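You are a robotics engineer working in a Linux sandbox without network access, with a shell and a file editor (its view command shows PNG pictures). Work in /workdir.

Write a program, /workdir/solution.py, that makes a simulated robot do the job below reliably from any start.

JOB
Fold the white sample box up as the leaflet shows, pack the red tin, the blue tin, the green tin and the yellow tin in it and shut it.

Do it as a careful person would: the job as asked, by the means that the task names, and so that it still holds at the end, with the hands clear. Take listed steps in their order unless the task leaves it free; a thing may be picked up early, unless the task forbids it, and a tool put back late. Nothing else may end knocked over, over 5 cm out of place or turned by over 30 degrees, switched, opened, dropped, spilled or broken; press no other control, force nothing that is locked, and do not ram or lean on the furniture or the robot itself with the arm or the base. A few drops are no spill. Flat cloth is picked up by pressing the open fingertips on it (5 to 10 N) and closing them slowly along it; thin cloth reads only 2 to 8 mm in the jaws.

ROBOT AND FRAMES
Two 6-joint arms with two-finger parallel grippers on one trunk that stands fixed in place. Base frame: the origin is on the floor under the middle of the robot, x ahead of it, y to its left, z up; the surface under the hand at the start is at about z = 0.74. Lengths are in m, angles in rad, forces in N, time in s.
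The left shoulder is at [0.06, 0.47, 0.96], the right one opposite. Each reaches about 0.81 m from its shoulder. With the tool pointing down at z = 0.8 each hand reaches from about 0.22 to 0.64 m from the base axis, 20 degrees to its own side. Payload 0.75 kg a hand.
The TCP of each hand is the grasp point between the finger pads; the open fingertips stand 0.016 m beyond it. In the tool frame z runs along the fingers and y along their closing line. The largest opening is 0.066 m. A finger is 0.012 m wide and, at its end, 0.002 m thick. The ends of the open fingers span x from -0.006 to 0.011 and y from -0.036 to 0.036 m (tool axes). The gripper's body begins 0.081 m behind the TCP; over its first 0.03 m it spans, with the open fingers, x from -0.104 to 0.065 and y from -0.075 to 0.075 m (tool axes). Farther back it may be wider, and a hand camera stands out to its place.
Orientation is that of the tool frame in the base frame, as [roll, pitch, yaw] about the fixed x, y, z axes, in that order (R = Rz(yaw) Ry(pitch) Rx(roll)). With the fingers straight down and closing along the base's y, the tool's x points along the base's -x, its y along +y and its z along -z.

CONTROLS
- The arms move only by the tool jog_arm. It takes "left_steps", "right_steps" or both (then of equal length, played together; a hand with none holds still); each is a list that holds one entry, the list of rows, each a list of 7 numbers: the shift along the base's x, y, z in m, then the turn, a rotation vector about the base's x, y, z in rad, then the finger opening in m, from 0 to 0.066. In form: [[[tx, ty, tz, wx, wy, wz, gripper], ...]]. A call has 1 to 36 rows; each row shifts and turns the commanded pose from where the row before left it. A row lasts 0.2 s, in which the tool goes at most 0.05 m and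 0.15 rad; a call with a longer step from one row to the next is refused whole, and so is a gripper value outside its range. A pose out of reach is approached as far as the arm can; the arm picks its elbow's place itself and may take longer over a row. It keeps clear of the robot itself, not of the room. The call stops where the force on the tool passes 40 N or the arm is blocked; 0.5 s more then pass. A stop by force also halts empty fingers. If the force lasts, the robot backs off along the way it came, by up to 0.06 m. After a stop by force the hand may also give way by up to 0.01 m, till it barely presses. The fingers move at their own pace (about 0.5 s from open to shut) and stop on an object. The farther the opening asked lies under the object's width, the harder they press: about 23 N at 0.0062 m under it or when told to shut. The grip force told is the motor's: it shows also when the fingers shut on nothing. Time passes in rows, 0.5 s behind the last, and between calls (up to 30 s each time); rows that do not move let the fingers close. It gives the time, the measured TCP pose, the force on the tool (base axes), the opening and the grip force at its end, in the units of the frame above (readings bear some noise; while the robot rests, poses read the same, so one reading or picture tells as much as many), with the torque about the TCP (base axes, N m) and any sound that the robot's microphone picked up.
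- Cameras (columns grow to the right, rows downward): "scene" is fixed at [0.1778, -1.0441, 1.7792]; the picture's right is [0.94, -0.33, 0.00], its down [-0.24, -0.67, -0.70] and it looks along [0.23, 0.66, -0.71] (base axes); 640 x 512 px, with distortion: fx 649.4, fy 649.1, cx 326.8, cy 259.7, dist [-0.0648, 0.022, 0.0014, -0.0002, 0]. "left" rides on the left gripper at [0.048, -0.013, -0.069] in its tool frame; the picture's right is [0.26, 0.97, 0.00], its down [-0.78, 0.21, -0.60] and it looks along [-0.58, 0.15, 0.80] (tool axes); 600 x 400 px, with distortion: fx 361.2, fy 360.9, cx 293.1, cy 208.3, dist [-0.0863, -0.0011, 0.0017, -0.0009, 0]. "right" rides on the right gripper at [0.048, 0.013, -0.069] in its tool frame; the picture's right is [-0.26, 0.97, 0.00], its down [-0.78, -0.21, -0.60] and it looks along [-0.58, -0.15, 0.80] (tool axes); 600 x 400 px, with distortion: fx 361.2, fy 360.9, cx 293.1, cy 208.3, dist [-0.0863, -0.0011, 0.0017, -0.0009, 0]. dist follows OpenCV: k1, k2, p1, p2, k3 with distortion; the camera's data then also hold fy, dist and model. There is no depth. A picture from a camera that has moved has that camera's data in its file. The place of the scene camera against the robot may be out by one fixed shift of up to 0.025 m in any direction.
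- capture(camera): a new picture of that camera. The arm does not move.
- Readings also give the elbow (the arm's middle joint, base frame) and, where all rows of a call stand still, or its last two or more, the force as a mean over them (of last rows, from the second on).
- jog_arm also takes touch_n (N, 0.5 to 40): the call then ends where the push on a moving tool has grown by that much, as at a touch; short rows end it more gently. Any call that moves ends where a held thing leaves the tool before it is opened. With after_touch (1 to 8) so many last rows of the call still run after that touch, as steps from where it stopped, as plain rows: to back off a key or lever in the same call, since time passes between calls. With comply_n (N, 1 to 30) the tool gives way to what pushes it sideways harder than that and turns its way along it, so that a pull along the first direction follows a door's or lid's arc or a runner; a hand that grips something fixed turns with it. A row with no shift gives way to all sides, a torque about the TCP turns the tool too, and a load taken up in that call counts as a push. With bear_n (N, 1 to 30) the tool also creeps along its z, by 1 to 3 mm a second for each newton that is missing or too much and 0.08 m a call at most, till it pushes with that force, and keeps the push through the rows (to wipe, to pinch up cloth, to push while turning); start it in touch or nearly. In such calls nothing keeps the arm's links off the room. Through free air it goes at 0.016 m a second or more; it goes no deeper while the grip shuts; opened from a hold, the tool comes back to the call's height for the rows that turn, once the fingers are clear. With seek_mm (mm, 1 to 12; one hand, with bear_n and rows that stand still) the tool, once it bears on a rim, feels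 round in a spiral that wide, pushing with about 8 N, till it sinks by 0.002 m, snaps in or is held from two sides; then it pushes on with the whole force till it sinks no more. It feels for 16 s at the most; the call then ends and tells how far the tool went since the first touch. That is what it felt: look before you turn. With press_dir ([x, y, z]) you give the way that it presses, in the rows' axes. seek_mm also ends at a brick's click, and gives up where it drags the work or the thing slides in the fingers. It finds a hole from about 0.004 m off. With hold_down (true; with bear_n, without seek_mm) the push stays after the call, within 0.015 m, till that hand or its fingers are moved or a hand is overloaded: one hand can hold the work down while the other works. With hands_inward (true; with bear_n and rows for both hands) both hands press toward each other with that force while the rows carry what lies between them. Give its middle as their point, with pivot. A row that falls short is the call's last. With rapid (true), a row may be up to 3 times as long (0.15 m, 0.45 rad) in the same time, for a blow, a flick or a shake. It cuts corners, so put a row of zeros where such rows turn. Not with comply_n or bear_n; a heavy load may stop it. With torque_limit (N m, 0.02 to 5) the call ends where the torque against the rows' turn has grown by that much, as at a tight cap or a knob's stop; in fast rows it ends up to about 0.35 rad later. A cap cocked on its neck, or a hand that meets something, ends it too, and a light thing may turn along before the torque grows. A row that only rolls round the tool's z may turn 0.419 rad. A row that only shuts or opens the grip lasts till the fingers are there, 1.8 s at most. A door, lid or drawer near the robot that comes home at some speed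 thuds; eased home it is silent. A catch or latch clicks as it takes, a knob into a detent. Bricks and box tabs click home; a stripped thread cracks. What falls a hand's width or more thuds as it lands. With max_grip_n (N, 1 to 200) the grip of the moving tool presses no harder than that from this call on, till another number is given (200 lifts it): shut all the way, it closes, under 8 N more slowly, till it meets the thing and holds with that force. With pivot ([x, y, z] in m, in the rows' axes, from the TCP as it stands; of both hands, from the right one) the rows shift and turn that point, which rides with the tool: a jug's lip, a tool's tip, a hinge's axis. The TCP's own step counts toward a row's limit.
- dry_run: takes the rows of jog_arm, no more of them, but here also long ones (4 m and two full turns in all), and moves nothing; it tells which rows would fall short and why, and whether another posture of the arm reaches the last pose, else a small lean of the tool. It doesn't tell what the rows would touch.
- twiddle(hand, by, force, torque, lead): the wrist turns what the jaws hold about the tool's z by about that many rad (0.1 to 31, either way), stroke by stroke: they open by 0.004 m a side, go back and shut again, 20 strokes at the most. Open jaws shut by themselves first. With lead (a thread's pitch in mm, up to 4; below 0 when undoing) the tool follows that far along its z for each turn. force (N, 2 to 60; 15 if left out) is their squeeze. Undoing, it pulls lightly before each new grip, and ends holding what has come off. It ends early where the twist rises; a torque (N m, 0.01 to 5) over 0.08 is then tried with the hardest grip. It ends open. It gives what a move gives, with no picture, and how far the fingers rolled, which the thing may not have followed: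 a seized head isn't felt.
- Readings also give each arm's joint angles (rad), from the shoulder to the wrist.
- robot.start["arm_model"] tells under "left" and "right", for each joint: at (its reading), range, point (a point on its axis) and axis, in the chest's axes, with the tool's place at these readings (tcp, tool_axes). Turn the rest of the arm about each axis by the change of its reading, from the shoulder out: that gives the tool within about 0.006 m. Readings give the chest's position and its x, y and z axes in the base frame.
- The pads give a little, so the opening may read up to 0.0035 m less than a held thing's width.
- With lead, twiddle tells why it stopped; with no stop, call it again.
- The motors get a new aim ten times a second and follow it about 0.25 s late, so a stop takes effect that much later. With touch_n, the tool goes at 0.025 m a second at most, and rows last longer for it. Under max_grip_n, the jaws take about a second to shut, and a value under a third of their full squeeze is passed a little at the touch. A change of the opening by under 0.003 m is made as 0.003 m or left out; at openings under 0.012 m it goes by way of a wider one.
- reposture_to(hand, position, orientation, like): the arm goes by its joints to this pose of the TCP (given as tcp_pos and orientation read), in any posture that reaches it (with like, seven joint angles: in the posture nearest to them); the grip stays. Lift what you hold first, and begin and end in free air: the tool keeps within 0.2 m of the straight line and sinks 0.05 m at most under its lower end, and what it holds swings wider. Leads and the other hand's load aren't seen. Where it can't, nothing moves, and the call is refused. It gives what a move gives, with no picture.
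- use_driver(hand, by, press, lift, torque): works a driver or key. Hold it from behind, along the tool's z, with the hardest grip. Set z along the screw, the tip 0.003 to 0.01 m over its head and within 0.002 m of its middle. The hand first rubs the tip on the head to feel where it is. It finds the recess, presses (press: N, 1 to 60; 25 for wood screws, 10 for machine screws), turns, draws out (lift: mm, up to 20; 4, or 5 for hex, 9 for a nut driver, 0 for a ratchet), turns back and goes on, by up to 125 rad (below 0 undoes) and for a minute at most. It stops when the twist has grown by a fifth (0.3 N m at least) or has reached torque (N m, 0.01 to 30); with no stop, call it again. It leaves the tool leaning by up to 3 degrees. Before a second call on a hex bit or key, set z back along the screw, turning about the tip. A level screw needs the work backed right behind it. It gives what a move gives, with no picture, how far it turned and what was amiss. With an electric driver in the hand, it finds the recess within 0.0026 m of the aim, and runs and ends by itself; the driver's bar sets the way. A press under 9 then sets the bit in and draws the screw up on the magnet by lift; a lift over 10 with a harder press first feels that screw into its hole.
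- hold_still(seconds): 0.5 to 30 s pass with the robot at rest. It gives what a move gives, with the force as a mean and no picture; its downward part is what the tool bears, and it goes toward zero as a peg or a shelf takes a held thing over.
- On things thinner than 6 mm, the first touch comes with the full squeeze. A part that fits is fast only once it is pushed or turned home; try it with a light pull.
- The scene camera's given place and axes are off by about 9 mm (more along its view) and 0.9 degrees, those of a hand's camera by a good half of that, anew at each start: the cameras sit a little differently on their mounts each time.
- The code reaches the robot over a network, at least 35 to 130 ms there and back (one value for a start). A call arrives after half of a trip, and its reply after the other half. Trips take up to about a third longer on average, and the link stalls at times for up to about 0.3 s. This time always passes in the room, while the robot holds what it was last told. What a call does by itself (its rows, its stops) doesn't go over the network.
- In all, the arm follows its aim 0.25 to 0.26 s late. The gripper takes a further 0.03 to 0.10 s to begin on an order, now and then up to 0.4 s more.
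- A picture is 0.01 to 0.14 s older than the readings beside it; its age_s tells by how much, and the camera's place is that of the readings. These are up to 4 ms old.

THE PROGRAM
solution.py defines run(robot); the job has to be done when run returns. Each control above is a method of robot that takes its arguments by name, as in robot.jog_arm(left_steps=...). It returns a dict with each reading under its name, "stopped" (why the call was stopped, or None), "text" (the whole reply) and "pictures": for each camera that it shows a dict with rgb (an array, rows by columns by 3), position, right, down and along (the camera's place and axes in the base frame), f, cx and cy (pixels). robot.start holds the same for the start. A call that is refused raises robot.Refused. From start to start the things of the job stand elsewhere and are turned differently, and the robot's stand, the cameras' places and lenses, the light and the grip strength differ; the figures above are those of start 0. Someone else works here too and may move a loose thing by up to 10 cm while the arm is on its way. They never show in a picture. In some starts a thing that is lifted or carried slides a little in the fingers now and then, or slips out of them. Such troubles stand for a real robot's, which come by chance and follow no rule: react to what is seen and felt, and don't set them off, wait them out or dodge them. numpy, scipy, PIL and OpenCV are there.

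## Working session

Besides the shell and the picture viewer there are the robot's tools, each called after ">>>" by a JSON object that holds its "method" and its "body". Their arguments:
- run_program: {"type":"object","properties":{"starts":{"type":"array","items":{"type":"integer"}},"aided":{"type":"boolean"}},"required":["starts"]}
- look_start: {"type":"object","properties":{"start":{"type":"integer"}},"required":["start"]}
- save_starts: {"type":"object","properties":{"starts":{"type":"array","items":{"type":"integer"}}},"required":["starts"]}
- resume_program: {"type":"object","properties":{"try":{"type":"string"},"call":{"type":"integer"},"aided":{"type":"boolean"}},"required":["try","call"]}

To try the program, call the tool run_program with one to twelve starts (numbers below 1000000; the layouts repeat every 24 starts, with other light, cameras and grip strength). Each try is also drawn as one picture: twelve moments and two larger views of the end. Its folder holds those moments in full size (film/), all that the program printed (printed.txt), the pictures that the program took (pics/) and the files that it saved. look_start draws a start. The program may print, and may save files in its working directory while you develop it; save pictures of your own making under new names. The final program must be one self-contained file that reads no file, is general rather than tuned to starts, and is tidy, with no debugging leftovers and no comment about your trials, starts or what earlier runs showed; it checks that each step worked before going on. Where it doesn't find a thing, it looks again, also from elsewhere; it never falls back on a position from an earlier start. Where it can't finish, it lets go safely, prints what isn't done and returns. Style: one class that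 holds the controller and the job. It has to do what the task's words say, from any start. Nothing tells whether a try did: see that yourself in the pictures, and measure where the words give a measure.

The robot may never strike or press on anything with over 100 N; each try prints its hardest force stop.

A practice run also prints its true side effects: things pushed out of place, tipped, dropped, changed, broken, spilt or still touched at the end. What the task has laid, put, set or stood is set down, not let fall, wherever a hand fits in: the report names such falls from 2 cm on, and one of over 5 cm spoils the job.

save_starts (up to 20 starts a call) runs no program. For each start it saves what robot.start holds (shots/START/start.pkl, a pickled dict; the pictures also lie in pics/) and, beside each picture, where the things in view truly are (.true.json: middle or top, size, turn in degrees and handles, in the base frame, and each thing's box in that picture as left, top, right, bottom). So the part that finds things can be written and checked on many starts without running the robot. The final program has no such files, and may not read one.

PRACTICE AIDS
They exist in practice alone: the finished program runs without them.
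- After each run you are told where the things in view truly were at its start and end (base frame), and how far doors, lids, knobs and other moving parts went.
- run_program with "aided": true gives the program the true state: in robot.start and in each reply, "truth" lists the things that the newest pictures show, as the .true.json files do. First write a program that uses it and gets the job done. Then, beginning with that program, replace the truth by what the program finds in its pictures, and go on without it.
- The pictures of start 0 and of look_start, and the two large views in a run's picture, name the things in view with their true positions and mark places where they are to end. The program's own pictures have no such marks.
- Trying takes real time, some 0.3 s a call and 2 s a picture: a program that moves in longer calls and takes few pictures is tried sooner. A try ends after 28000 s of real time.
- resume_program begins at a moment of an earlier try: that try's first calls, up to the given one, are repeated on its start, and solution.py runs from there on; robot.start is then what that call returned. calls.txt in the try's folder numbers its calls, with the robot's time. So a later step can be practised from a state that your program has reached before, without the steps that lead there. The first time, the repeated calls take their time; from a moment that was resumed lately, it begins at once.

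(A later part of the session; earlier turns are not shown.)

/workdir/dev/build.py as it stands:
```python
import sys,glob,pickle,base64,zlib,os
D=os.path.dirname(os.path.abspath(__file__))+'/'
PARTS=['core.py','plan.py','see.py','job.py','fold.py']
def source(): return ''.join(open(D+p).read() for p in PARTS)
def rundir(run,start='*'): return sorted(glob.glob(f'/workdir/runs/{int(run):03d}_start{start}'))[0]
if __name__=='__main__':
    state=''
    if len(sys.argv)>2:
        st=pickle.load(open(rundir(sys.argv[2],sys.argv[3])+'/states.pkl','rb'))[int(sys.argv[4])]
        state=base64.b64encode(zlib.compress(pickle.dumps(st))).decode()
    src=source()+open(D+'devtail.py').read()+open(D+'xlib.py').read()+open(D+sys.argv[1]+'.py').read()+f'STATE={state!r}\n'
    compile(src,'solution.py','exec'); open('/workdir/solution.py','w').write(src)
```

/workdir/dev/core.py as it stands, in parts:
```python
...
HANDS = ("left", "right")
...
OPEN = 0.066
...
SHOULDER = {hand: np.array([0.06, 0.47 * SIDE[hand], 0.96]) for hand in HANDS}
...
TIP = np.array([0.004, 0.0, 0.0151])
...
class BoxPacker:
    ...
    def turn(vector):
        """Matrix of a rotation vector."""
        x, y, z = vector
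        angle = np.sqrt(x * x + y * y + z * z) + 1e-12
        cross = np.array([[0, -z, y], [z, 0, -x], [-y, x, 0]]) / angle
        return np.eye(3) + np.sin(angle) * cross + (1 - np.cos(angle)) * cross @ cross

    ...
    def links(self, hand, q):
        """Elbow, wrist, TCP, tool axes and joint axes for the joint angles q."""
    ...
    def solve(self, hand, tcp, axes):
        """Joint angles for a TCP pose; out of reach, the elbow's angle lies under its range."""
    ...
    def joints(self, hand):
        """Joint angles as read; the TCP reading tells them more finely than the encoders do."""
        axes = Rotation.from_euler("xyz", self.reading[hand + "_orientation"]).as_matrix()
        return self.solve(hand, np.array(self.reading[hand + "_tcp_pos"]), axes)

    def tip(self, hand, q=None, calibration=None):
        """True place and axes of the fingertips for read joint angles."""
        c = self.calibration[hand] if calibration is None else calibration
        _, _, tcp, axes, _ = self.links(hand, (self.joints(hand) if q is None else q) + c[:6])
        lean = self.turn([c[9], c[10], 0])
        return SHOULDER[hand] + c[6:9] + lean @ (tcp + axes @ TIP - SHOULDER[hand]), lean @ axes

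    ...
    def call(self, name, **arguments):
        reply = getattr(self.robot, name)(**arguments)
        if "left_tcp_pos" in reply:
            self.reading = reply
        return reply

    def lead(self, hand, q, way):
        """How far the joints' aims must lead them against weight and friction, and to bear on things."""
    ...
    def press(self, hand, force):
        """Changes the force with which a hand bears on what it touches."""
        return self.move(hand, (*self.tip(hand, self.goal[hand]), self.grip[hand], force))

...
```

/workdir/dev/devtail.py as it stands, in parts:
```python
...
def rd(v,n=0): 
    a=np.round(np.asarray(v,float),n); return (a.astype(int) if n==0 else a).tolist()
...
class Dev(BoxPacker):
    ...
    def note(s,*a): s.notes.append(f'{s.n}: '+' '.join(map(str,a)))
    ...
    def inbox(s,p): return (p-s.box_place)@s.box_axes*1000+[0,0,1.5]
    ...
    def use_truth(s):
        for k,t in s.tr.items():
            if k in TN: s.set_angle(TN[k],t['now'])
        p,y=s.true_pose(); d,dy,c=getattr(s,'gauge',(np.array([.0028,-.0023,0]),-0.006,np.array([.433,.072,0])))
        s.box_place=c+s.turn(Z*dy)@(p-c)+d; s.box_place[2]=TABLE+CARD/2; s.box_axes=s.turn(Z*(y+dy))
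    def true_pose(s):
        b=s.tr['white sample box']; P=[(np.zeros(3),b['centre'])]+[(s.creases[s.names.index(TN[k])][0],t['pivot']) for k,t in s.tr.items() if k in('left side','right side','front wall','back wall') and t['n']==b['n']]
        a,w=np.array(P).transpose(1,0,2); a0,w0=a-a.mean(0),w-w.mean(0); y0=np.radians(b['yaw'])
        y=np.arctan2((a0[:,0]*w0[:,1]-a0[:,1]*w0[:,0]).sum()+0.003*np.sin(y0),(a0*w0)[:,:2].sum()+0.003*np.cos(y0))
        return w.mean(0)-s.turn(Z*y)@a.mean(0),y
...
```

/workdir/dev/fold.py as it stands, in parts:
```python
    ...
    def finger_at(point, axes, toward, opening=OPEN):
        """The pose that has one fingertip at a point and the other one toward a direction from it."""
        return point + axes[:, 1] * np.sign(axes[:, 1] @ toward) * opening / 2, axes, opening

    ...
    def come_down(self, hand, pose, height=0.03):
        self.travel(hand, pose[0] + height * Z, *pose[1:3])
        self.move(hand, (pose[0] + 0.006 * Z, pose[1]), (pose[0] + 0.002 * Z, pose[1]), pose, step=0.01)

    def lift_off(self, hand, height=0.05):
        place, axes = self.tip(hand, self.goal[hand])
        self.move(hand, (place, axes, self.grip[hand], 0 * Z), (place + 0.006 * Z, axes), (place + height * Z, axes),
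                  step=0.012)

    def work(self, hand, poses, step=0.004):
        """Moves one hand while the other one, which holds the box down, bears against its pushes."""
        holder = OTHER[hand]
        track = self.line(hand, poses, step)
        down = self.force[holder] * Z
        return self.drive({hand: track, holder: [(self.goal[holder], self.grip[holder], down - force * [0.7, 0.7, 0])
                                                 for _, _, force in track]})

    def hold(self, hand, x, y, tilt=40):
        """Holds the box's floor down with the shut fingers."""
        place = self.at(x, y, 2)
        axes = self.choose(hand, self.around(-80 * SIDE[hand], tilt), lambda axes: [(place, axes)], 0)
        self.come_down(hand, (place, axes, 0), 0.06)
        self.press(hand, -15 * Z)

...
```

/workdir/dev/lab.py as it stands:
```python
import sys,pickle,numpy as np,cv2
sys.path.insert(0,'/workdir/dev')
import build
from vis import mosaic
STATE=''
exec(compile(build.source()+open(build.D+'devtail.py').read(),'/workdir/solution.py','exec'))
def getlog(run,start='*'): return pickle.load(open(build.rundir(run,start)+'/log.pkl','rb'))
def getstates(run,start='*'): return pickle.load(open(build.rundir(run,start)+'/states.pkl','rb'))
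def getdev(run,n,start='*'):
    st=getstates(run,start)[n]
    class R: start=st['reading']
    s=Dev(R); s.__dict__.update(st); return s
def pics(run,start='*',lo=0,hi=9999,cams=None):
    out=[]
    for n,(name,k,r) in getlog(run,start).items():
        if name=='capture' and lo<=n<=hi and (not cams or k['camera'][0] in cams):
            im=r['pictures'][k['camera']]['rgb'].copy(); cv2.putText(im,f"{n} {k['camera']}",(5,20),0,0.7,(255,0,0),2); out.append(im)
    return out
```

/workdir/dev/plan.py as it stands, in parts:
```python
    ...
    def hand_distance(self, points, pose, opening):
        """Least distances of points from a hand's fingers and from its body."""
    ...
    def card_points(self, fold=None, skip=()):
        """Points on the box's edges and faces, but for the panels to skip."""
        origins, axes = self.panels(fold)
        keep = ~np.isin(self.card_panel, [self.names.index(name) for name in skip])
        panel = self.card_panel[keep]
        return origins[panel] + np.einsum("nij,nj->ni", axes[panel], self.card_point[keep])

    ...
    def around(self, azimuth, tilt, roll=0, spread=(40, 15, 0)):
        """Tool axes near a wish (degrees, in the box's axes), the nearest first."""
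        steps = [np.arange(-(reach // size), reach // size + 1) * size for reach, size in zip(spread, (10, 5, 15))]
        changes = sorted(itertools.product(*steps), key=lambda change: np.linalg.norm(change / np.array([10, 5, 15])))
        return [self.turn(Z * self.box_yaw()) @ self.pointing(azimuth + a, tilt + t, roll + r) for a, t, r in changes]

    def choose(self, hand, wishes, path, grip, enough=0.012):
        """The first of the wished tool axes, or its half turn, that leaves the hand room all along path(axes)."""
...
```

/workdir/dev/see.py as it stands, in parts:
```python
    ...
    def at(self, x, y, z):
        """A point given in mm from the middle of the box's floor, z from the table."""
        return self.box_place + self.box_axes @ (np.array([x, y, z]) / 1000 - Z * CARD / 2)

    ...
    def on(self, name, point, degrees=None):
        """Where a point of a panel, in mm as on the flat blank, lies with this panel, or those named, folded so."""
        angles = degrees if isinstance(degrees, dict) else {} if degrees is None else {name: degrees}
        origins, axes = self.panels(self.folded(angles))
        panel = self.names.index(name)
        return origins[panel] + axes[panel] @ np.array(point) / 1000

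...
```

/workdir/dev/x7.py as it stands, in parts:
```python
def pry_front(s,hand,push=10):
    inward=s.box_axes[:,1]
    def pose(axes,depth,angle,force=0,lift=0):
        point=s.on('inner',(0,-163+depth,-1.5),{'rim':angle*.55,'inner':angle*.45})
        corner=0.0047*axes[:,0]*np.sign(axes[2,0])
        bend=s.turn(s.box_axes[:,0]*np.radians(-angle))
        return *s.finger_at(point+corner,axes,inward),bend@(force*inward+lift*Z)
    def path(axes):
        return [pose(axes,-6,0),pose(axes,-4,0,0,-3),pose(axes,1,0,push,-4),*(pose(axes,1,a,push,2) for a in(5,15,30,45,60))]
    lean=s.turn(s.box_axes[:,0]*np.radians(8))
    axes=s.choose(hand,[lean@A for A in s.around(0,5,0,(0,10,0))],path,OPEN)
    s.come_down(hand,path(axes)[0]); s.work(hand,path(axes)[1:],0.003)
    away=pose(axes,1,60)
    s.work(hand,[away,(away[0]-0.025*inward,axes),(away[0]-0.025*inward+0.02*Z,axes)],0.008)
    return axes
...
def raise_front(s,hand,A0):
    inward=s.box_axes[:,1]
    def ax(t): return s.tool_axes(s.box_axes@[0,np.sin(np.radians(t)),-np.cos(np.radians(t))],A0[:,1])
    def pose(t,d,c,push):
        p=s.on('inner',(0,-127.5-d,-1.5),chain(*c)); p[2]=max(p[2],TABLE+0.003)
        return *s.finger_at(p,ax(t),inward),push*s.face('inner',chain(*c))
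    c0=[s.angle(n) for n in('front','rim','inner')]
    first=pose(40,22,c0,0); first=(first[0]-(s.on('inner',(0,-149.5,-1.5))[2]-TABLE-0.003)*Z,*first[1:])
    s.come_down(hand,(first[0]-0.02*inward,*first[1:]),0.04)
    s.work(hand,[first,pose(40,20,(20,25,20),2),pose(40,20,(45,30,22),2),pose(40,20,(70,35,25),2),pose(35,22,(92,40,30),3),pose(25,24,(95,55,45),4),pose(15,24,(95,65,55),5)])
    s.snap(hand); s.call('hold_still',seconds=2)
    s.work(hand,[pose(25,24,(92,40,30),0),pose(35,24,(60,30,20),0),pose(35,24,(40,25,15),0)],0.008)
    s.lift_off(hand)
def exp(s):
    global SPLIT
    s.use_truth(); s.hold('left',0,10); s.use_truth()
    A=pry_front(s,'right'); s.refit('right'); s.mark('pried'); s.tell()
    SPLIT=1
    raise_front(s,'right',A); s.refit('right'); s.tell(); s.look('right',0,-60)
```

```bash
cd /workdir; cat > dev/n.sh <<'E'
#!/bin/bash
# notes of the last run, without travel lines and unchanged noise
cat $(ls -d /workdir/runs/* | tail -1)/notes.txt | grep -v '<travel' | sed -E "s/ (${1:-zz})\??=-?[0-9]+//g"
E
chmod +x dev/n.sh; dev/n.sh 'beL|beR'
```

```text
151: l[3, 7, 6] e[3, -3, 4] g0 F15 box [402, 9, 742] y-3 t0 sL=77 feL=90 sR=71 feR=88 <come_down
152: l[4, 6, 6] e[4, -4, 4] g0 F25 box [403, 8, 741] y-3 t0 sL=77 feL=90 sR=71 feR=88 <hold
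154: r[6, -136, 8] e[1, 0, 3] g66 F7 box [403, 8, 741] y-3 t0 sL=77 feL=90 sR=71 feR=88 <come_down
155: l[2, 9, 6] e[4, -4, 4] g0 F29 r[6, -125, 28] e[1, -13, -12] g66 F32 box [404, 8, 741] y-3 t0 sL=77 feL=90 front=6 rim=12 inner=12 sR=71 feR=88 <work
156: l[2, 9, 6] e[5, -4, 4] g0 F29 r[6, -138, 58] e[1, 0, -1] g66 F9 box [404, 8, 741] y-3 t0 sL=77 feL=90 sR=71 feR=88 <work
159: r[2, -144, 28] e[2, 0, 1] g66 F12 box [404, 8, 741] y-3 t0 sL=77 feL=90 sR=71 feR=88 <come_down
160: l[2, 9, 6] e[5, -4, 4] g0 F27 r[1, -125, 28] e[1, -1, 1] g66 F14 box [404, 8, 741] y-3 t0 sL=77 feL=90 sR=71 feR=88 <work
161: l[2, 9, 6] e[5, -4, 4] g0 F26 r[0, -106, 60] e[0, 1, 2] g66 F8 box [404, 7, 741] y-3 t0 sL=77 feL=90 sR=71 feR=88 <work
162: l[2, 9, 6] e[5, -4, 4] g0 F25 r[0, -84, 77] e[0, 1, -1] g66 F9 box [404, 7, 741] y-3 t0 sL=77 feL=90 sR=71 feR=88 <work
163: l[2, 9, 6] e[5, -4, 4] g0 F25 r[1, -57, 82] e[1, -1, 0] g66 F15 box [404, 7, 741] y-3 t0 sL=77 feL=90 sR=71 feR=88 <work
164: l[2, 9, 6] e[5, -4, 4] g0 F26 r[-1, -30, 69] e[-1, -2, -4] g66 F17 box [404, 7, 741] y-3 t0 sL=77 feL=90 sR=71 feR=88 <work
165: l[2, 10, 5] e[6, -3, 3] g0 F25 r[8, -28, 53] e[7, -9, 0] g66 F33 box [405, 8, 741] y-3 t0 sL=77 feL=90 sR=71 feR=88 <work
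166: l[6, 13, 6] e[9, 0, 4] g0 F3 r[21, -34, 52] e[21, -15, 14] g66 F15 box [408, 11, 741] y-3 t0 sL=77 feL=90 sR=71 feR=88 <work
168: box [408, 11, 741] y-3 t0 sL=77 feL=90 sR=71 feR=88 <raise_front
169: l[6, 12, 6] e[9, -1, 4] g0 F3 r[23, -30, 100] e[23, -6, 32] g66 F21 box [408, 11, 741] y-3 t0 sL=77 feL=90 sR=71 feR=88 <work
170: l[5, 12, 6] e[8, -1, 4] g0 F3 r[24, -74, 116] e[23, -7, 32] g66 F18 box [408, 10, 742] y-3 t0 sL=77 feL=90 sR=71 feR=88 <work
171: l[5, 12, 6] e[8, -2, 4] g0 F2 r[23, -101, 107] e[23, -8, 32] g66 F17 box [408, 10, 742] y-3 t0 sL=77 feL=90 sR=71 feR=88 <work
172: r[22, -101, 156] e[22, -8, 30] g66 F9 box [408, 10, 742] y-3 t0 sL=77 feL=90 sR=71 feR=88 <lift_off
```

```bash
cd /workdir
python3 - <<'E'
p='/workdir/dev/x7.py'; s=open(p).read()
s=s.replace("push,2) for a in(5,15,30,45,60))","push,5) for a in(8,20,35,50,70))").replace("away=pose(axes,1,60)","s.call('hold_still',seconds=2); away=pose(axes,1,70)")
s=s.replace("s.hold('left',0,10)","s.hold('left',0,45,50)")
open(p,'w').write(s)
E
python3 dev/build.py x7 22 7 149 && python3 dev/fake.py
```

```text
== pried @157 t=21
157  box [401, 11, 742] y-3 t0 sL?=77 feL?=90 beL?=87 sR?=71 beR?=85 feR?=88
172  box [401, 11, 742] y-3 t0 sL?=77 feL?=90 beL?=87 sR?=71 beR?=85 feR?=88
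```

>>> {"method": "resume_program", "body": {"try": "022_start7", "call": 149, "aided": true}}

```text
start 7: the program ran to its end; ended at 493 s after 27 calls; force stops 0; side effects: sample box is still touched; picture: runs/024_start7/film.png
truly, at the start (base frame, m): white sample box middle [0.433, 0.072, 0.741], turned 1.0 degrees; red tin middle [0.402, -0.24, 0.754], turned -100.0 degrees; white sample box inside top [0.433, 0.074, 0.743], turned 1.0 degrees; blue tin middle [0.479, -0.237, 0.754], turned -91.0 degrees; green tin middle [0.557, -0.234, 0.754], turned -82.0 degrees; yellow tin middle [0.635, -0.231, 0.754], turned -73.0 degrees; white sample box left side middle [0.321, 0.07, 0.741], turned to 0.0 degrees (shut 90.0, open 0.0); tin carrier middle [0.518, -0.235, 0.743], turned -88.0 degrees; green cloth middle [0.51, -0.414, 0.758], its own corners [[0.488, -0.306, 0.741], [0.493, -0.423, 0.745], [0.501, -0.579, 0.741], [0.6, -0.346, 0.741]], 38% lying open; white sample box left front ear middle [0.324, -0.032, 0.741], turned to -0.0 degrees (shut 90.0, open 0.0); white sample box left back ear middle [0.32, 0.17, 0.741], turned to 0.0 degrees (shut 90.0, open 0.0); white sample box front wall middle [0.435, -0.029, 0.741], turned to -0.0 degrees (shut 90.0, open 0.0); white sample box wall top middle [0.436, -0.052, 0.741], turned to -0.0 degrees (shut 90.0, open 0.0); white sample box back wall middle [0.43, 0.174, 0.741], turned to -0.0 degrees (shut 90.0, open 0.0); white sample box inner wall middle [0.436, -0.074, 0.741], turned to -0.0 degrees (shut 90.0, open 0.0); white sample box right side middle [0.544, 0.075, 0.741], turned to 0.0 degrees (shut 90.0, open 0.0)
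truly, at the end (base frame, m): white sample box middle [0.402, 0.02, 0.741], turned -3.0 degrees; red tin middle [0.402, -0.24, 0.754], turned -100.0 degrees; white sample box inside top [0.402, 0.021, 0.743], turned -3.0 degrees; blue tin middle [0.479, -0.237, 0.754], turned -91.0 degrees; green tin middle [0.557, -0.234, 0.754], turned -82.0 degrees; yellow tin middle [0.635, -0.231, 0.754], turned -73.0 degrees; white sample box back wall middle [0.406, 0.121, 0.741], turned to 0.0 degrees (shut 90.0, open 0.0); white sample box right back ear middle [0.482, 0.096, 0.767], turned to 84.5 degrees (shut 90.0, open 0.0); white sample box left back ear middle [0.331, 0.102, 0.765], turned to 86.5 degrees (shut 90.0, open 0.0); white sample box right side middle [0.499, 0.015, 0.76], turned to 71.2 degrees (shut 90.0, open 0.0); white sample box left side middle [0.306, 0.024, 0.761], turned to 76.8 degrees (shut 90.0, open 0.0); white sample box right front ear middle [0.473, -0.063, 0.768], turned to 88.3 degrees (shut 90.0, open 0.0); white sample box left front ear middle [0.326, -0.055, 0.766], turned to 89.7 degrees (shut 90.0, open 0.0); white sample box front wall middle [0.397, -0.082, 0.742], turned to 0.1 degrees (shut 90.0, open 0.0); white sample box lid middle [0.411, 0.217, 0.741], turned to -0.0 degrees (shut 90.0, open 0.0); white sample box wall top middle [0.396, -0.104, 0.742], turned to 0.1 degrees (shut 90.0, open 0.0)
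truly, parts that move: white sample box left side turns from 90 (shut) to 0 (open) degrees: 0 at the start, 0 to 76.8 on the way, 76.8 at the end; white sample box left front ear turns from 90 (shut) to 0 (open) degrees: -0 at the start, -0 to 89.8 on the way, 89.7 at the end; white sample box left back ear turns from 90 (shut) to 0 (open) degrees: 0 at the start, 0 to 86.7 on the way, 86.5 at the end; white sample box front wall turns from 90 (shut) to 0 (open) degrees: -0 at the start, -0 to 0.1 on the way, 0.1 at the end; white sample box wall top turns from 90 (shut) to 0 (open) degrees: -0 at the start, -0 to 0.1 on the way, 0.1 at the end; white sample box back wall turns from 90 (shut) to 0 (open) degrees: -0 at the start, -0 to -0 on the way, 0 at the end; white sample box inner wall turns from 90 (shut) to 0 (open) degrees: -0 at the start, -0 to 0.3 on the way, 0.3 at the end; white sample box right side turns from 90 (shut) to 0 (open) degrees: 0 at the start, 0 to 71.2 on the way, 71.2 at the end
== pried @158 t=461
158  box [402, 20, 741] y-3 t0 sL=77 feL=90 beL=87 sR=71 beR=84 feR=88
174  box [402, 20, 741] y-3 t0 sL=77 feL=90 beL=87 sR=71 beR=84 feR=88
== end @176 t=492
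```

```bash
cd /workdir; dev/n.sh 'beL|beR'
```

```text
151: l[2, 42, 7] e[2, -3, 5] g0 F12 box [401, 11, 741] y-3 t0 sL=77 feL=90 sR=71 feR=88 <come_down
152: l[4, 42, 6] e[4, -3, 4] g0 F24 box [401, 11, 741] y-3 t0 sL=77 feL=90 sR=71 feR=88 <hold
154: r[6, -136, 7] e[1, 0, 2] g66 F6 box [401, 11, 741] y-3 t0 sL=77 feL=90 sR=71 feR=88 <come_down
155: l[-2, 35, 6] e[-2, -10, 4] g0 F23 r[-2, -101, 37] e[-6, 6, -5] g66 F17 box [402, 20, 741] y-3 t0 sL=77 feL=90 sR=71 feR=88 <work
156: box [402, 20, 741] y-3 t0 sL=77 feL=90 sR=71 feR=88 <pry_front
157: l[4, 40, 6] e[4, -5, 4] g0 F24 r[6, -131, 62] e[1, 0, -1] g66 F8 box [402, 20, 741] y-3 t0 sL=77 feL=90 sR=71 feR=88 <work
160: r[2, -145, 29] e[2, -1, 2] g66 F12 box [402, 20, 741] y-3 t0 sL=77 feL=90 sR=71 feR=88 <come_down
161: l[6, 31, 6] e[5, -5, 4] g0 F24 r[2, -125, 29] e[1, 0, 2] g66 F14 box [402, 20, 741] y-3 t0 sL=77 feL=90 sR=71 feR=88 <work
162: l[6, 31, 6] e[6, -5, 4] g0 F21 r[0, -106, 60] e[0, 1, 2] g66 F9 box [402, 20, 741] y-3 t0 sL=77 feL=90 sR=71 feR=88 <work
163: l[6, 31, 6] e[5, -5, 4] g0 F22 r[-1, -84, 77] e[-1, 1, 0] g66 F9 box [402, 20, 741] y-3 t0 sL=77 feL=90 sR=71 feR=88 <work
164: l[5, 31, 6] e[5, -5, 4] g0 F21 r[1, -57, 82] e[0, -1, 0] g66 F15 box [402, 20, 741] y-3 t0 sL=77 feL=90 sR=71 feR=88 <work
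165: l[5, 31, 6] e[5, -5, 4] g0 F22 r[-2, -30, 69] e[-2, -2, -4] g66 F15 box [402, 20, 741] y-3 t0 sL=77 feL=90 sR=71 feR=88 <work
166: l[5, 31, 6] e[5, -5, 4] g0 F22 r[0, -24, 45] e[-1, -5, -8] g66 F20 box [402, 20, 741] y-3 t0 sL=77 feL=90 sR=71 feR=88 <work
167: l[6, 32, 6] e[6, -4, 4] g0 F22 r[1, -28, 30] e[1, -9, -9] g66 F21 box [402, 20, 741] y-3 t0 sL=77 feL=90 sR=71 feR=88 <work
169: box [402, 20, 741] y-3 t0 sL=77 feL=90 sR=71 feR=88 <raise_front
170: l[6, 32, 6] e[6, -4, 4] g0 F22 r[3, -24, 68] e[2, -1, 0] g66 F22 box [402, 20, 741] y-3 t0 sL=77 feL=90 sR=71 feR=88 <work
171: l[6, 32, 6] e[6, -4, 4] g0 F22 r[2, -68, 83] e[2, 0, -1] g66 F18 box [402, 20, 741] y-3 t0 sL=77 feL=90 sR=71 feR=88 <work
172: l[6, 32, 6] e[6, -4, 4] g0 F22 r[3, -94, 75] e[2, -1, 0] g66 F18 box [402, 20, 741] y-3 t0 sL=77 feL=90 sR=71 feR=88 <work
173: r[2, -95, 123] e[2, -2, -2] g66 F9 box [402, 20, 741] y-3 t0 sL=77 feL=90 sR=71 feR=88 <lift_off
```

```bash
cd /workdir; cat > dev/a7.py <<'E'
from lab import *
rows=[]
for run in (14,18,19,20,21,22,23,24):
    L=getlog(run); S=getstates(run)
    ks=sorted(S); s=getdev(run,ks[0])
    for n in ks:
        if L[n][0]!='jog_arm' or L[n][2]['stopped']: continue
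        if run==23 and n>=165: continue
        s.__dict__.update(S[n])
        for h in HANDS:
            if h+'_steps' not in L[n][1] or len(L[n][1][h+'_steps'][0])==36: continue
            q=s.joints(h); el,w,tcp,A,ax=s.links(h,q); piv=np.array([SHOULDER[h]]*2+[el,w,w,w])
            F=np.array(s.reading[h+'_wrist_force']); T=np.array(s.reading[h+'_wrist_torque'])
            tau=np.cross(ax,tcp-piv)@F+ax@T
            ff=np.cross(ax,tcp+A@TIP-piv)@s.force[h]
            f=s.force[h]; s.force[h]=0*Z; g=s.lead(h,q,np.zeros(6)); s.force[h]=f
            rows.append((run,n,h,np.degrees(s.aim[h]-q-g),tau,ff,F,f.copy(),T))
E_=np.array([r[3] for r in rows]); T_=np.array([r[4] for r in rows]); P=np.array([np.linalg.norm(r[7]) for r in rows])
for j in range(6):
    for nm,m in(('free',P==0),('press',P>12)):
        k=np.polyfit(E_[m,j],T_[m,j],1); print(j+1,nm,m.sum(),'Nm/deg',k.round(2),'corr',np.corrcoef(E_[m,j],T_[m,j])[0,1].round(2),'sd',E_[m,j].std().round(2),T_[m,j].std().round(2))
for i,r in enumerate(rows):
    p=[x for x in rows[:i] if x[2]==r[2] and x[0]==r[0]]
    if p and not p[-1][7].any() and r[7][2]<-10 and abs(r[7][0])<.1:
        p=p[-1]; print(r[:3],'dE',rd(r[3]-p[3],2),'dtau',rd(r[4]-p[4],2),'dF',rd(r[6]-p[6]),'F',rd(r[6]))
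for r in rows:
    if r[0]==24 and r[2]=='left' and r[1]<162: print(r[:3],rd(r[6]),rd(r[7]))
E
cd dev; python3 a7.py
```

```text
1 free 196 Nm/deg [-1.06  0.1 ] corr -0.22 sd 0.2 0.96
1 press 171 Nm/deg [-3.07 -0.11] corr -0.98 sd 1.42 4.44
2 free 196 Nm/deg [-1.42  0.47] corr -0.68 sd 1.18 2.48
2 press 171 Nm/deg [-2.89 -1.53] corr -0.96 sd 1.68 5.04
3 free 196 Nm/deg [-4.57  0.26] corr -0.74 sd 0.52 3.2
3 press 171 Nm/deg [-4.2  -1.41] corr -0.76 sd 0.49 2.72
4 free 196 Nm/deg [-0.1  -0.01] corr -0.13 sd 0.44 0.32
4 press 171 Nm/deg [-0.99  0.23] corr -0.77 sd 0.67 0.86
5 free 196 Nm/deg [-0.6   0.18] corr -0.11 sd 0.41 2.12
5 press 171 Nm/deg [-2.7  -0.28] corr -0.89 sd 0.87 2.65
6 free 196 Nm/deg [0.03 0.01] corr 0.28 sd 0.5 0.05
6 press 171 Nm/deg [-0.06  0.03] corr -0.39 sd 0.56 0.09
(14, 43, 'left') dE [0.06, 2.31, 0.07, 0.12, 0.7, 0.44] dtau [-0.88, -6.88, -0.74, -0.5, 1.26, -0.1] dF [-11, 7, 16] F [-10, 8, 20]
(14, 76, 'right') dE [-0.01, 2.62, 0.18, -0.12, 0.83, -0.35] dtau [-0.71, -9.85, -4.52, 0.28, -0.91, -0.04] dF [-2, -6, 17] F [-6, -10, 19]
(18, 52, 'right') dE [0.03, 1.93, 1.08, 0.4, -0.28, -1.21] dtau [0.6, -6.38, -3.73, 0.78, -0.15, 0.2] dF [-1, 2, 11] F [-10, -8, 20]
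(20, 53, 'left') dE [-0.0, 2.83, 0.99, 1.0, 0.74, -0.31] dtau [0.0, -11.14, -6.07, -0.84, -1.26, 0.08] dF [-2, 1, 17] F [-10, 12, 26]
(20, 72, 'left') dE [0.03, 2.73, 0.89, 1.03, 0.34, -0.18] dtau [0.27, -10.61, -4.92, -0.8, -0.38, 0.01] dF [-3, 4, 18] F [-8, 10, 25]
(21, 53, 'left') dE [-0.07, 2.85, 0.76, 2.02, 0.79, -1.39] dtau [0.97, -11.44, -8.43, -1.12, -2.51, 0.03] dF [6, -7, 15] F [-4, 5, 22]
(21, 69, 'left') dE [-0.01, 2.43, 0.75, 1.91, -0.17, -1.68] dtau [0.88, -9.33, -6.87, -1.23, -0.29, -0.0] dF [5, -4, 15] F [-3, 4, 25]
(21, 113, 'right') dE [-0.05, 2.49, 1.16, -0.09, 0.11, -0.6] dtau [-0.64, -9.05, -5.64, 0.74, -0.73, 0.08] dF [2, 1, 15] F [-2, -6, 22]
(22, 53, 'left') dE [-0.06, 2.55, 0.65, 2.36, -0.05, -1.75] dtau [0.91, -10.16, -7.6, -1.27, -0.85, -0.02] dF [6, -5, 15] F [-3, 4, 24]
(22, 84, 'left') dE [0.02, 2.49, 0.74, 1.37, -0.27, -0.83] dtau [0.08, -9.99, -5.69, -1.02, 0.45, 0.07] dF [1, -1, 18] F [-5, 8, 27]
(22, 128, 'right') dE [0.04, 2.44, 1.15, -0.58, 0.41, 0.18] dtau [-0.3, -8.17, -5.12, 0.73, -1.38, 0.17] dF [1, 1, 13] F [-8, -10, 21]
(23, 152, 'left') dE [0.01, 2.46, 0.74, 2.02, -0.08, -1.51] dtau [0.93, -9.22, -6.48, -1.19, -0.33, 0.02] dF [4, -3, 14] F [-3, 6, 24]
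(24, 152, 'left') dE [0.01, 2.44, 0.74, 1.09, -1.08, -0.27] dtau [0.28, -7.83, -4.55, -1.0, 2.25, 0.07] dF [2, 0, 14] F [-5, 5, 23]
(24, 150, 'left') [-5, 7, 5] [0, 0, 0]
(24, 151, 'left') [-6, 4, 9] [0, 0, 0]
(24, 152, 'left') [-5, 5, 23] [0, 0, -15]
(24, 155, 'left') [-5, 1, 22] [0, -6, -15]
(24, 157, 'left') [-4, 1, 23] [0, 0, -15]
(24, 161, 'left') [0, -1, 24] [0, 0, -15]
```

```bash
cd /workdir; cat > dev/x8.py <<'E'
def exp(s):
    for tilt,roll,F in((50,0,15),(50,90,15),(40,0,15),(40,90,22)):
        s.use_truth(); place=s.at(0,45,2)
        A=s.choose('left',s.around(-80,tilt,roll),lambda a:[(place,a)],0,0.005)
        s.come_down('left',(place,A,0),0.06); s.press('left',-F*Z); s.use_truth(); s.note('TILT',tilt,roll,F,rd(A[:,2],2),rd(A[:,0],2))
        inward=s.box_axes[:,1]
        def pose(axes,depth,force=0,lift=0):
            point=s.on('inner',(0,-163+depth,-1.5)); corner=0.0047*axes[:,0]*np.sign(axes[2,0])
            return *s.finger_at(point+corner,axes,inward),force*inward+lift*Z
        lean=s.turn(s.box_axes[:,0]*np.radians(8))
        B=s.choose('right',[lean@A for A in s.around(0,5,0,(0,10,0))],lambda a:[pose(a,0)],OPEN)
        s.come_down('right',pose(B,-6)); s.work('right',[pose(B,-4,0,-3)],0.003)
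        for N in(5,9,12,15):
            s.work('right',[pose(B,1,N,-4)],0.003)
            if s.true_pose()[0][1]-s.box_place[1]>0.008: break
        s.work('right',[pose(B,-2)]); s.lift_off('right'); s.lift_off('left')
E
python3 dev/build.py x8 22 7 149 && python3 dev/fake.py
```

```text
Traceback (most recent call last):
  File "/workdir/dev/fake.py", line 31, in <module>
    G['exp'](d)
    ~~~~~~~~^^^
  File "/workdir/solution.py", line 1031, in exp
    s.come_down('left',(place,A,0),0.06); s.press('left',-F*Z); s.use_truth(); s.note('TILT',tilt,roll,F,rd(A[:,2],2),rd(A[:,0],2))
    ~~~~~~~~~~~^^^^^^^^^^^^^^^^^^^^^^^^^
  File "/workdir/solution.py", line 803, in come_down
    self.travel(hand, pose[0] + height * Z, *pose[1:3])
    ~~~~~~~~~~~^^^^^^^^^^^^^^^^^^^^^^^^^^^^^^^^^^^^^^^^
  File "/workdir/solution.py", line 380, in travel
    raise Unfinished(f"a place is out of the {hand} hand's reach")
Unfinished: a place is out of the left hand's reach
```

```bash
cd /workdir; sed -i 's/lambda a:\[(place,a)\],0,0.005/lambda a:[(place,a),(place+0.06*Z,a)],0,0.005/' dev/x8.py; sed -i 's/lambda axes: \[(place, axes)\], 0)/lambda axes: [(place, axes), (place + 0.06 * Z, axes)], 0)/' dev/fold.py
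python3 dev/build.py x8 22 7 149 && python3 dev/fake.py
```

```text
(no output)
```

>>> {"method": "resume_program", "body": {"try": "022_start7", "call": 149, "aided": true}}

```text
start 7: the program ran to its end; ended at 535 s after 54 calls; force stops 1, the hardest at 40 N; side effects: none; picture: runs/025_start7/film.png
truly, at the start (base frame, m): white sample box middle [0.433, 0.072, 0.741], turned 1.0 degrees; red tin middle [0.402, -0.24, 0.754], turned -100.0 degrees; white sample box inside top [0.433, 0.074, 0.743], turned 1.0 degrees; blue tin middle [0.479, -0.237, 0.754], turned -91.0 degrees; green tin middle [0.557, -0.234, 0.754], turned -82.0 degrees; yellow tin middle [0.635, -0.231, 0.754], turned -73.0 degrees; white sample box left side middle [0.321, 0.07, 0.741], turned to 0.0 degrees (shut 90.0, open 0.0); tin carrier middle [0.518, -0.235, 0.743], turned -88.0 degrees; green cloth middle [0.51, -0.414, 0.758], its own corners [[0.488, -0.306, 0.741], [0.493, -0.423, 0.745], [0.501, -0.579, 0.741], [0.6, -0.346, 0.741]], 38% lying open; white sample box left front ear middle [0.324, -0.032, 0.741], turned to -0.0 degrees (shut 90.0, open 0.0); white sample box left back ear middle [0.32, 0.17, 0.741], turned to 0.0 degrees (shut 90.0, open 0.0); white sample box front wall middle [0.435, -0.029, 0.741], turned to -0.0 degrees (shut 90.0, open 0.0); white sample box wall top middle [0.436, -0.052, 0.741], turned to -0.0 degrees (shut 90.0, open 0.0); white sample box back wall middle [0.43, 0.174, 0.741], turned to -0.0 degrees (shut 90.0, open 0.0); white sample box inner wall middle [0.436, -0.074, 0.741], turned to -0.0 degrees (shut 90.0, open 0.0); white sample box right side middle [0.544, 0.075, 0.741], turned to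 0.0 degrees (shut 90.0, open 0.0)
truly, at the end (base frame, m): white sample box middle [0.375, 0.017, 0.742], turned -20.0 degrees; red tin middle [0.402, -0.24, 0.754], turned -100.0 degrees; white sample box inside top [0.376, 0.019, 0.743], turned -20.0 degrees; blue tin middle [0.479, -0.237, 0.754], turned -91.0 degrees; green tin middle [0.557, -0.234, 0.754], turned -82.0 degrees; yellow tin middle [0.635, -0.231, 0.754], turned -73.0 degrees; white sample box inner wall middle [0.325, -0.12, 0.743], turned to 0.4 degrees (shut 90.0, open 0.0); white sample box wall top middle [0.333, -0.099, 0.742], turned to 0.6 degrees (shut 90.0, open 0.0); white sample box front wall middle [0.341, -0.078, 0.742], turned to 1.1 degrees (shut 90.0, open 0.0); white sample box right front ear middle [0.423, -0.084, 0.77], turned to 88.4 degrees (shut 90.0, open 0.0); white sample box right back ear middle [0.479, 0.065, 0.769], turned to 84.5 degrees (shut 90.0, open 0.0); white sample box left front ear middle [0.28, -0.031, 0.766], turned to 89.4 degrees (shut 90.0, open 0.0); white sample box back wall middle [0.41, 0.112, 0.742], turned to 0.0 degrees (shut 90.0, open 0.0); white sample box left back ear middle [0.333, 0.118, 0.766], turned to 86.7 degrees (shut 90.0, open 0.0); white sample box right side middle [0.47, -0.017, 0.759], turned to 62.1 degrees (shut 90.0, open 0.0); white sample box left side middle [0.285, 0.05, 0.761], turned to 76.2 degrees (shut 90.0, open 0.0)
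truly, parts that move: white sample box left side turns from 90 (shut) to 0 (open) degrees: 0 at the start, 0 to 76.8 on the way, 76.2 at the end; white sample box left front ear turns from 90 (shut) to 0 (open) degrees: -0 at the start, -0 to 89.8 on the way, 89.4 at the end; white sample box left back ear turns from 90 (shut) to 0 (open) degrees: 0 at the start, 0 to 86.7 on the way, 86.7 at the end; white sample box front wall turns from 90 (shut) to 0 (open) degrees: -0 at the start, -0 to 1.1 on the way, 1.1 at the end; white sample box wall top turns from 90 (shut) to 0 (open) degrees: -0 at the start, -0 to 0.9 on the way, 0.6 at the end; white sample box back wall turns from 90 (shut) to 0 (open) degrees: -0 at the start, -2.1 to -0 on the way, 0 at the end; white sample box inner wall turns from 90 (shut) to 0 (open) degrees: -0 at the start, -0 to 0.7 on the way, 0.4 at the end; white sample box right side turns from 90 (shut) to 0 (open) degrees: 0 at the start, 0 to 71.2 on the way, 62.1 at the end
201 STOP stopped in row 3 (left hand): the force on the tool passed its limit at 40 N (the readings are from after the stop); the commanded pose is now the measured one
== end @203 t=534
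```

```bash
cd /workdir; dev/n.sh 'beL|beR|feL|feR|sL|sR' | grep -v -e come_down -e lift_off
```

```text
152: l[4, 41, 6] e[4, -4, 4] g0 F24 box [401, 11, 741] y-3 t0 <exp
152: TILT 50 0 15 [0.09, -0.76, -0.64] [-0.07, 0.64, -0.77]
155: l[4, 41, 6] e[4, -4, 4] g0 F23 r[5, -137, 5] e[0, -2, 0] g66 F17 box [401, 11, 741] y-3 t0 <work
156: l[2, 39, 6] e[2, -6, 4] g0 F26 r[4, -130, 5] e[0, -1, 0] g66 F22 box [401, 11, 741] y-3 t0 <work
157: l[-1, 36, 6] e[-1, -9, 4] g0 F25 r[5, -129, 5] e[0, 0, 0] g66 F26 box [401, 11, 741] y-3 t0 <work
158: l[-3, 34, 6] e[-3, -11, 4] g0 F23 r[5, -127, 5] e[1, 2, 0] g66 F15 box [401, 13, 741] y-3 t0 <work
159: l[-5, 32, 6] e[-5, -14, 4] g0 F20 r[3, -123, 5] e[-1, 7, 0] g66 F18 box [401, 18, 741] y-3 t0 <work
160: l[3, 39, 6] e[4, -6, 4] g0 F23 r[6, -131, 5] e[2, 1, 0] g66 F17 box [401, 19, 741] y-3 t0 <work
166: l[4, 42, 3] e[4, -3, 1] g0 F25 box [403, 18, 741] y-3 t0 <exp
166: TILT 50 90 15 [0.08, -0.7, -0.71] [0.99, 0.11, -0.0]
169: l[3, 43, 3] e[4, -3, 1] g0 F25 r[5, -137, 5] e[0, -2, -1] g66 F17 box [403, 18, 741] y-3 t0 <work
170: l[3, 43, 3] e[4, -4, 1] g0 F27 r[5, -130, 4] e[0, -1, -1] g66 F21 box [403, 18, 741] y-3 t0 <work
171: l[3, 43, 3] e[4, -3, 1] g0 F26 r[5, -130, 4] e[0, -1, -1] g66 F17 box [403, 18, 741] y-3 t0 <work
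172: l[3, 43, 3] e[4, -3, 1] g0 F27 r[5, -130, 4] e[0, -1, -1] g66 F17 box [403, 18, 741] y-3 t0 <work
173: l[3, 43, 3] e[4, -3, 1] g0 F29 r[5, -130, 4] e[0, -1, -1] g66 F27 box [403, 18, 741] y-3 t0 <work
174: l[3, 43, 3] e[4, -4, 1] g0 F27 r[6, -132, 5] e[1, 0, 0] g66 F17 box [403, 18, 741] y-3 t0 <work
180: l[4, 42, 6] e[4, -3, 4] g0 F30 box [374, 19, 741] y-20 t0 <exp
180: TILT 40 0 15 [0.07, -0.64, -0.77] [-0.09, 0.76, -0.64]
183: l[15, 51, 6] e[5, -2, 4] g0 F29 r[6, -137, 5] e[1, -3, -1] g66 F15 box [374, 19, 741] y-20 t0 <work
184: l[15, 51, 6] e[5, -2, 4] g0 F32 r[6, -130, 5] e[1, -1, -1] g66 F20 box [374, 19, 741] y-20 t0 <work
185: l[15, 51, 6] e[5, -2, 4] g0 F31 r[6, -130, 5] e[1, -1, -1] g66 F23 box [374, 19, 741] y-20 t0 <work
186: l[15, 51, 5] e[5, -2, 3] g0 F32 r[6, -130, 5] e[1, 0, -1] g66 F22 box [374, 19, 741] y-20 t0 <work
187: l[15, 51, 5] e[5, -2, 3] g0 F30 r[6, -130, 5] e[1, 0, -1] g66 F29 box [374, 19, 741] y-20 t0 <work
188: l[15, 51, 6] e[6, -2, 4] g0 F30 r[6, -132, 6] e[1, 1, 0] g66 F16 box [375, 19, 741] y-20 t0 <work
193: l[4, 46, 3] e[4, 1, 1] g0 F37 box [375, 18, 741] y-20 t0 <exp
193: TILT 40 90 22 [-0.12, -0.63, -0.77] [-0.98, 0.18, 0.0]
196: l[3, 47, 3] e[5, 1, 1] g0 F38 r[6, -138, 5] e[1, -3, -2] g66 F17 box [375, 18, 741] y-20 t0 <work
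197: l[3, 47, 3] e[5, 1, 1] g0 F39 r[5, -130, 5] e[1, -1, -2] g66 F15 box [375, 18, 741] y-20 t0 <work
198: l[4, 47, 3] e[5, 1, 1] g0 F38 r[6, -130, 5] e[1, -1, -2] g66 F24 box [375, 18, 741] y-20 t0 <work
199: l[4, 47, 3] e[5, 1, 1] g0 F37 r[6, -130, 5] e[1, 0, -2] g66 F19 box [375, 18, 741] y-20 t0 <work
200: l[4, 47, 3] e[5, 1, 1] g0 F37 r[6, -130, 5] e[1, 0, -2] g66 F18 box [375, 18, 741] y-20 t0 <work
201: l[4, 46, 3] e[5, 0, 1] g0 F2 r[6, -132, 7] e[1, 1, 0] g66 F6 box [375, 17, 741] y-20 t0 front=1 <work
```

```bash
cd /workdir; grep -E '^(16[1-5]|17[5-9])' runs/025*/notes.txt | cut -c1-140; cat > dev/a8.py <<'E'
from lab import *
L=getlog(25); S=getstates(25)
s=getdev(25,176); s.use_truth()
for n in(177,178):
    name,k,r=L[n]; rows=k['left_steps'][0]
    _,_,p,A,_=s.links('left',S[n-1]['aim']['left'])
    for row in rows:
        p=p+row[:3]; A=s.turn(row[3:6])@A; q=s.solve('left',p,A); pose=s.tip('left',q)
        print(n,rd(s.inbox(pose[0])),rd(pose[1][:,0],2),rd(np.array(s.hand_distance(s.card_points(),pose,0))*1000),rd(np.degrees(q)))
E
cd dev; python3 a8.py
```

```text
161: r[5, -133, 54] e[1, -1, -1] g66 F9 box [401, 19, 741] y-3 t0 sL=77 feL=90 beL=87 sR=71 beR=85 feR=88 <lift_off
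162: l[0, 44, 50] e[0, -1, -2] g0 F14 box [401, 19, 742] y-3 t0 sL=77 feL=90 beL=87 sR=71 beR=85 feR=88 <lift_off
163: l[-1, 43, 76] e[-1, -2, 14] g0 F8 box [401, 19, 742] y-3 t0 sL=77 feL=90 beL=87 sR=71 beR=85 feR=88 <travel
164: l[0, 46, 59] e[0, 1, -3] g0 F8 box [401, 19, 742] y-3 t0 sL=77 feL=90 beL=87 sR=71 beR=85 feR=88 <travel
165: l[3, 42, 3] e[3, -3, 1] g0 F15 box [402, 19, 741] y-3 t0 sL=77 feL=90 beL=87 sR=71 beR=85 feR=88 <come_down
175: r[6, -133, 54] e[1, -1, -1] g66 F9 box [403, 18, 741] y-3 t0 sL=77 feL=90 beL=87 sR=71 beR=85 feR=88 <lift_off
176: l[-1, 45, 48] e[0, -1, -4] g0 F14 box [399, 21, 781] y-3 t7 sL=77 feL=90 beL=87 back=-2 sR=71 beR=85 feR=88 <lift_off
177: l[2, 44, 79] e[2, -1, 17] g0 F7 box [373, 21, 742] y-20 t0 sL=76 feL=89 beL=87 sR=62 beR=84 feR=89 <travel
178: l[1, 44, 61] e[1, -1, -1] g0 F6 box [373, 21, 742] y-20 t0 sL=76 feL?=89 beL=87 sR=62 beR=84 feR=89 <travel
179: l[4, 43, 6] e[4, -2, 4] g0 F16 box [374, 20, 741] y-20 t0 sL=76 feL?=89 beL=87 sR=62 beR=84 feR=88 <come_down
177 [4, 39, 87] [0.99, 0.11, 0.02] [55, 89] [-37, 30, 105, -81, 33, -157]
177 [3, 39, 100] [0.99, 0.11, 0.02] [64, 98] [-37, 28, 105, -77, 34, -160]
177 [7, 36, 105] [0.99, 0.01, 0.13] [67, 103] [-37, 28, 104, -77, 34, -153]
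177 [7, 36, 106] [0.97, -0.08, 0.22] [68, 98] [-37, 28, 104, -77, 34, -146]
177 [7, 35, 106] [0.94, -0.17, 0.31] [76, 95] [-37, 28, 104, -76, 34, -139]
177 [7, 35, 106] [0.89, -0.25, 0.39] [77, 92] [-37, 28, 104, -76, 34, -131]
177 [7, 34, 107] [0.82, -0.34, 0.47] [78, 92] [-37, 28, 104, -75, 34, -124]
177 [6, 34, 107] [0.74, -0.41, 0.53] [78, 92] [-37, 28, 104, -75, 34, -117]
177 [6, 34, 107] [0.64, -0.49, 0.59] [76, 92] [-37, 28, 104, -74, 34, -110]
177 [6, 33, 108] [0.54, -0.55, 0.64] [80, 93] [-37, 28, 103, -74, 34, -103]
177 [7, 34, 108] [0.43, -0.6, 0.68] [80, 92] [-37, 28, 103, -74, 33, -96]
177 [7, 33, 108] [0.3, -0.65, 0.7] [73, 92] [-37, 28, 103, -73, 33, -89]
177 [6, 33, 108] [0.18, -0.68, 0.71] [68, 93] [-37, 28, 103, -73, 33, -82]
177 [6, 33, 108] [0.05, -0.7, 0.71] [72, 94] [-37, 28, 103, -72, 33, -75]
177 [5, 33, 108] [-0.08, -0.71, 0.7] [70, 93] [-37, 28, 103, -72, 33, -68]
177 [5, 33, 108] [-0.21, -0.71, 0.67] [69, 94] [-37, 28, 103, -72, 33, -61]
177 [4, 33, 108] [-0.33, -0.69, 0.64] [77, 96] [-38, 28, 103, -71, 33, -54]
177 [4, 33, 108] [-0.45, -0.67, 0.59] [79, 98] [-38, 28, 103, -71, 33, -47]
177 [4, 33, 108] [-0.57, -0.63, 0.53] [76, 98] [-38, 28, 103, -70, 33, -39]
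177 [3, 33, 108] [-0.67, -0.58, 0.47] [78, 99] [-38, 28, 103, -70, 33, -32]
177 [3, 34, 108] [-0.76, -0.52, 0.39] [78, 99] [-38, 28, 102, -69, 33, -25]
177 [3, 34, 107] [-0.84, -0.45, 0.32] [77, 99] [-38, 28, 102, -69, 33, -18]
177 [3, 34, 107] [-0.9, -0.37, 0.23] [81, 99] [-38, 28, 102, -69, 33, -11]
177 [3, 34, 107] [-0.95, -0.29, 0.14] [75, 100] [-38, 28, 102, -68, 33, -4]
177 [2, 35, 107] [-0.98, -0.2, 0.05] [69, 102] [-38, 28, 102, -68, 33, 3]
177 [2, 35, 107] [-0.99, -0.11, -0.04] [73, 105] [-38, 28, 102, -67, 33, 10]
177 [3, 35, 106] [-0.99, -0.01, -0.13] [69, 109] [-38, 28, 102, -67, 33, 17]
177 [3, 36, 106] [-0.97, 0.08, -0.22] [67, 108] [-38, 28, 102, -67, 33, 24]
177 [3, 36, 106] [-0.94, 0.18, -0.3] [74, 106] [-38, 28, 102, -66, 33, 31]
177 [3, 36, 106] [-0.89, 0.27, -0.38] [76, 106] [-38, 28, 102, -66, 33, 38]
177 [4, 37, 106] [-0.82, 0.36, -0.45] [76, 107] [-38, 28, 102, -65, 33, 45]
177 [4, 37, 105] [-0.74, 0.44, -0.51] [75, 108] [-38, 28, 101, -65, 33, 53]
177 [4, 37, 105] [-0.65, 0.51, -0.56] [76, 108] [-38, 28, 101, -65, 33, 60]
177 [5, 38, 105] [-0.54, 0.58, -0.61] [77, 108] [-38, 28, 101, -64, 33, 67]
177 [5, 38, 105] [-0.43, 0.64, -0.64] [79, 107] [-38, 28, 101, -64, 33, 74]
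177 [6, 38, 105] [-0.31, 0.68, -0.66] [74, 108] [-38, 28, 101, -63, 33, 81]
178 [0, 44, 65] [0.05, 0.77, -0.64] [44, 78] [-38, 32, 102, -66, 31, 106]
178 [1, 44, 66] [0.17, 0.77, -0.62] [46, 75] [-39, 32, 102, -66, 31, 113]
178 [-6, 49, 33] [0.15, 0.79, -0.6] [24, 54] [-39, 36, 102, -68, 30, 115]
178 [-6, 49, 27] [0.15, 0.79, -0.6] [19, 50] [-39, 36, 102, -69, 30, 117]
178 [-6, 49, 26] [0.15, 0.79, -0.6] [18, 49] [-39, 37, 102, -70, 30, 117]
178 [-6, 49, 26] [0.15, 0.79, -0.6] [18, 49] [-39, 37, 102, -70, 30, 117]
```

```bash
cd /workdir
sed -i "s/s.hold('left',0,45,50)/s.hold('left',0,50,40)/" dev/x7.py; python3 dev/build.py x7 22 7 149 && python3 dev/fake.py
```

```text
== pried @157 t=20
157  box [401, 11, 742] y-3 t0 sL?=77 feL?=90 beL?=87 sR?=71 beR?=85 feR?=88
   !! arm gap -0.004
   !! arm gap -0.004
172  box [401, 11, 742] y-3 t0 sL?=77 feL?=90 beL?=87 sR?=71 beR?=85 feR?=88
```

```bash
cd /workdir; sed -i "s/return \*s.finger_at(p,ax(t),inward),push/return *s.finger_at(p,ax(t),inward,0.036),push/; s/pose(15,24,(95,65,55),5)/pose(20,24,(95,65,55),5)/" dev/x7.py; python3 dev/build.py x7 22 7 149 && python3 dev/fake.py
```

```text
== pried @157 t=20
157  box [401, 11, 742] y-3 t0 sL?=77 feL?=90 beL?=87 sR?=71 beR?=85 feR?=88
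172  box [401, 11, 742] y-3 t0 sL?=77 feL?=90 beL?=87 sR?=71 beR?=85 feR?=88
```

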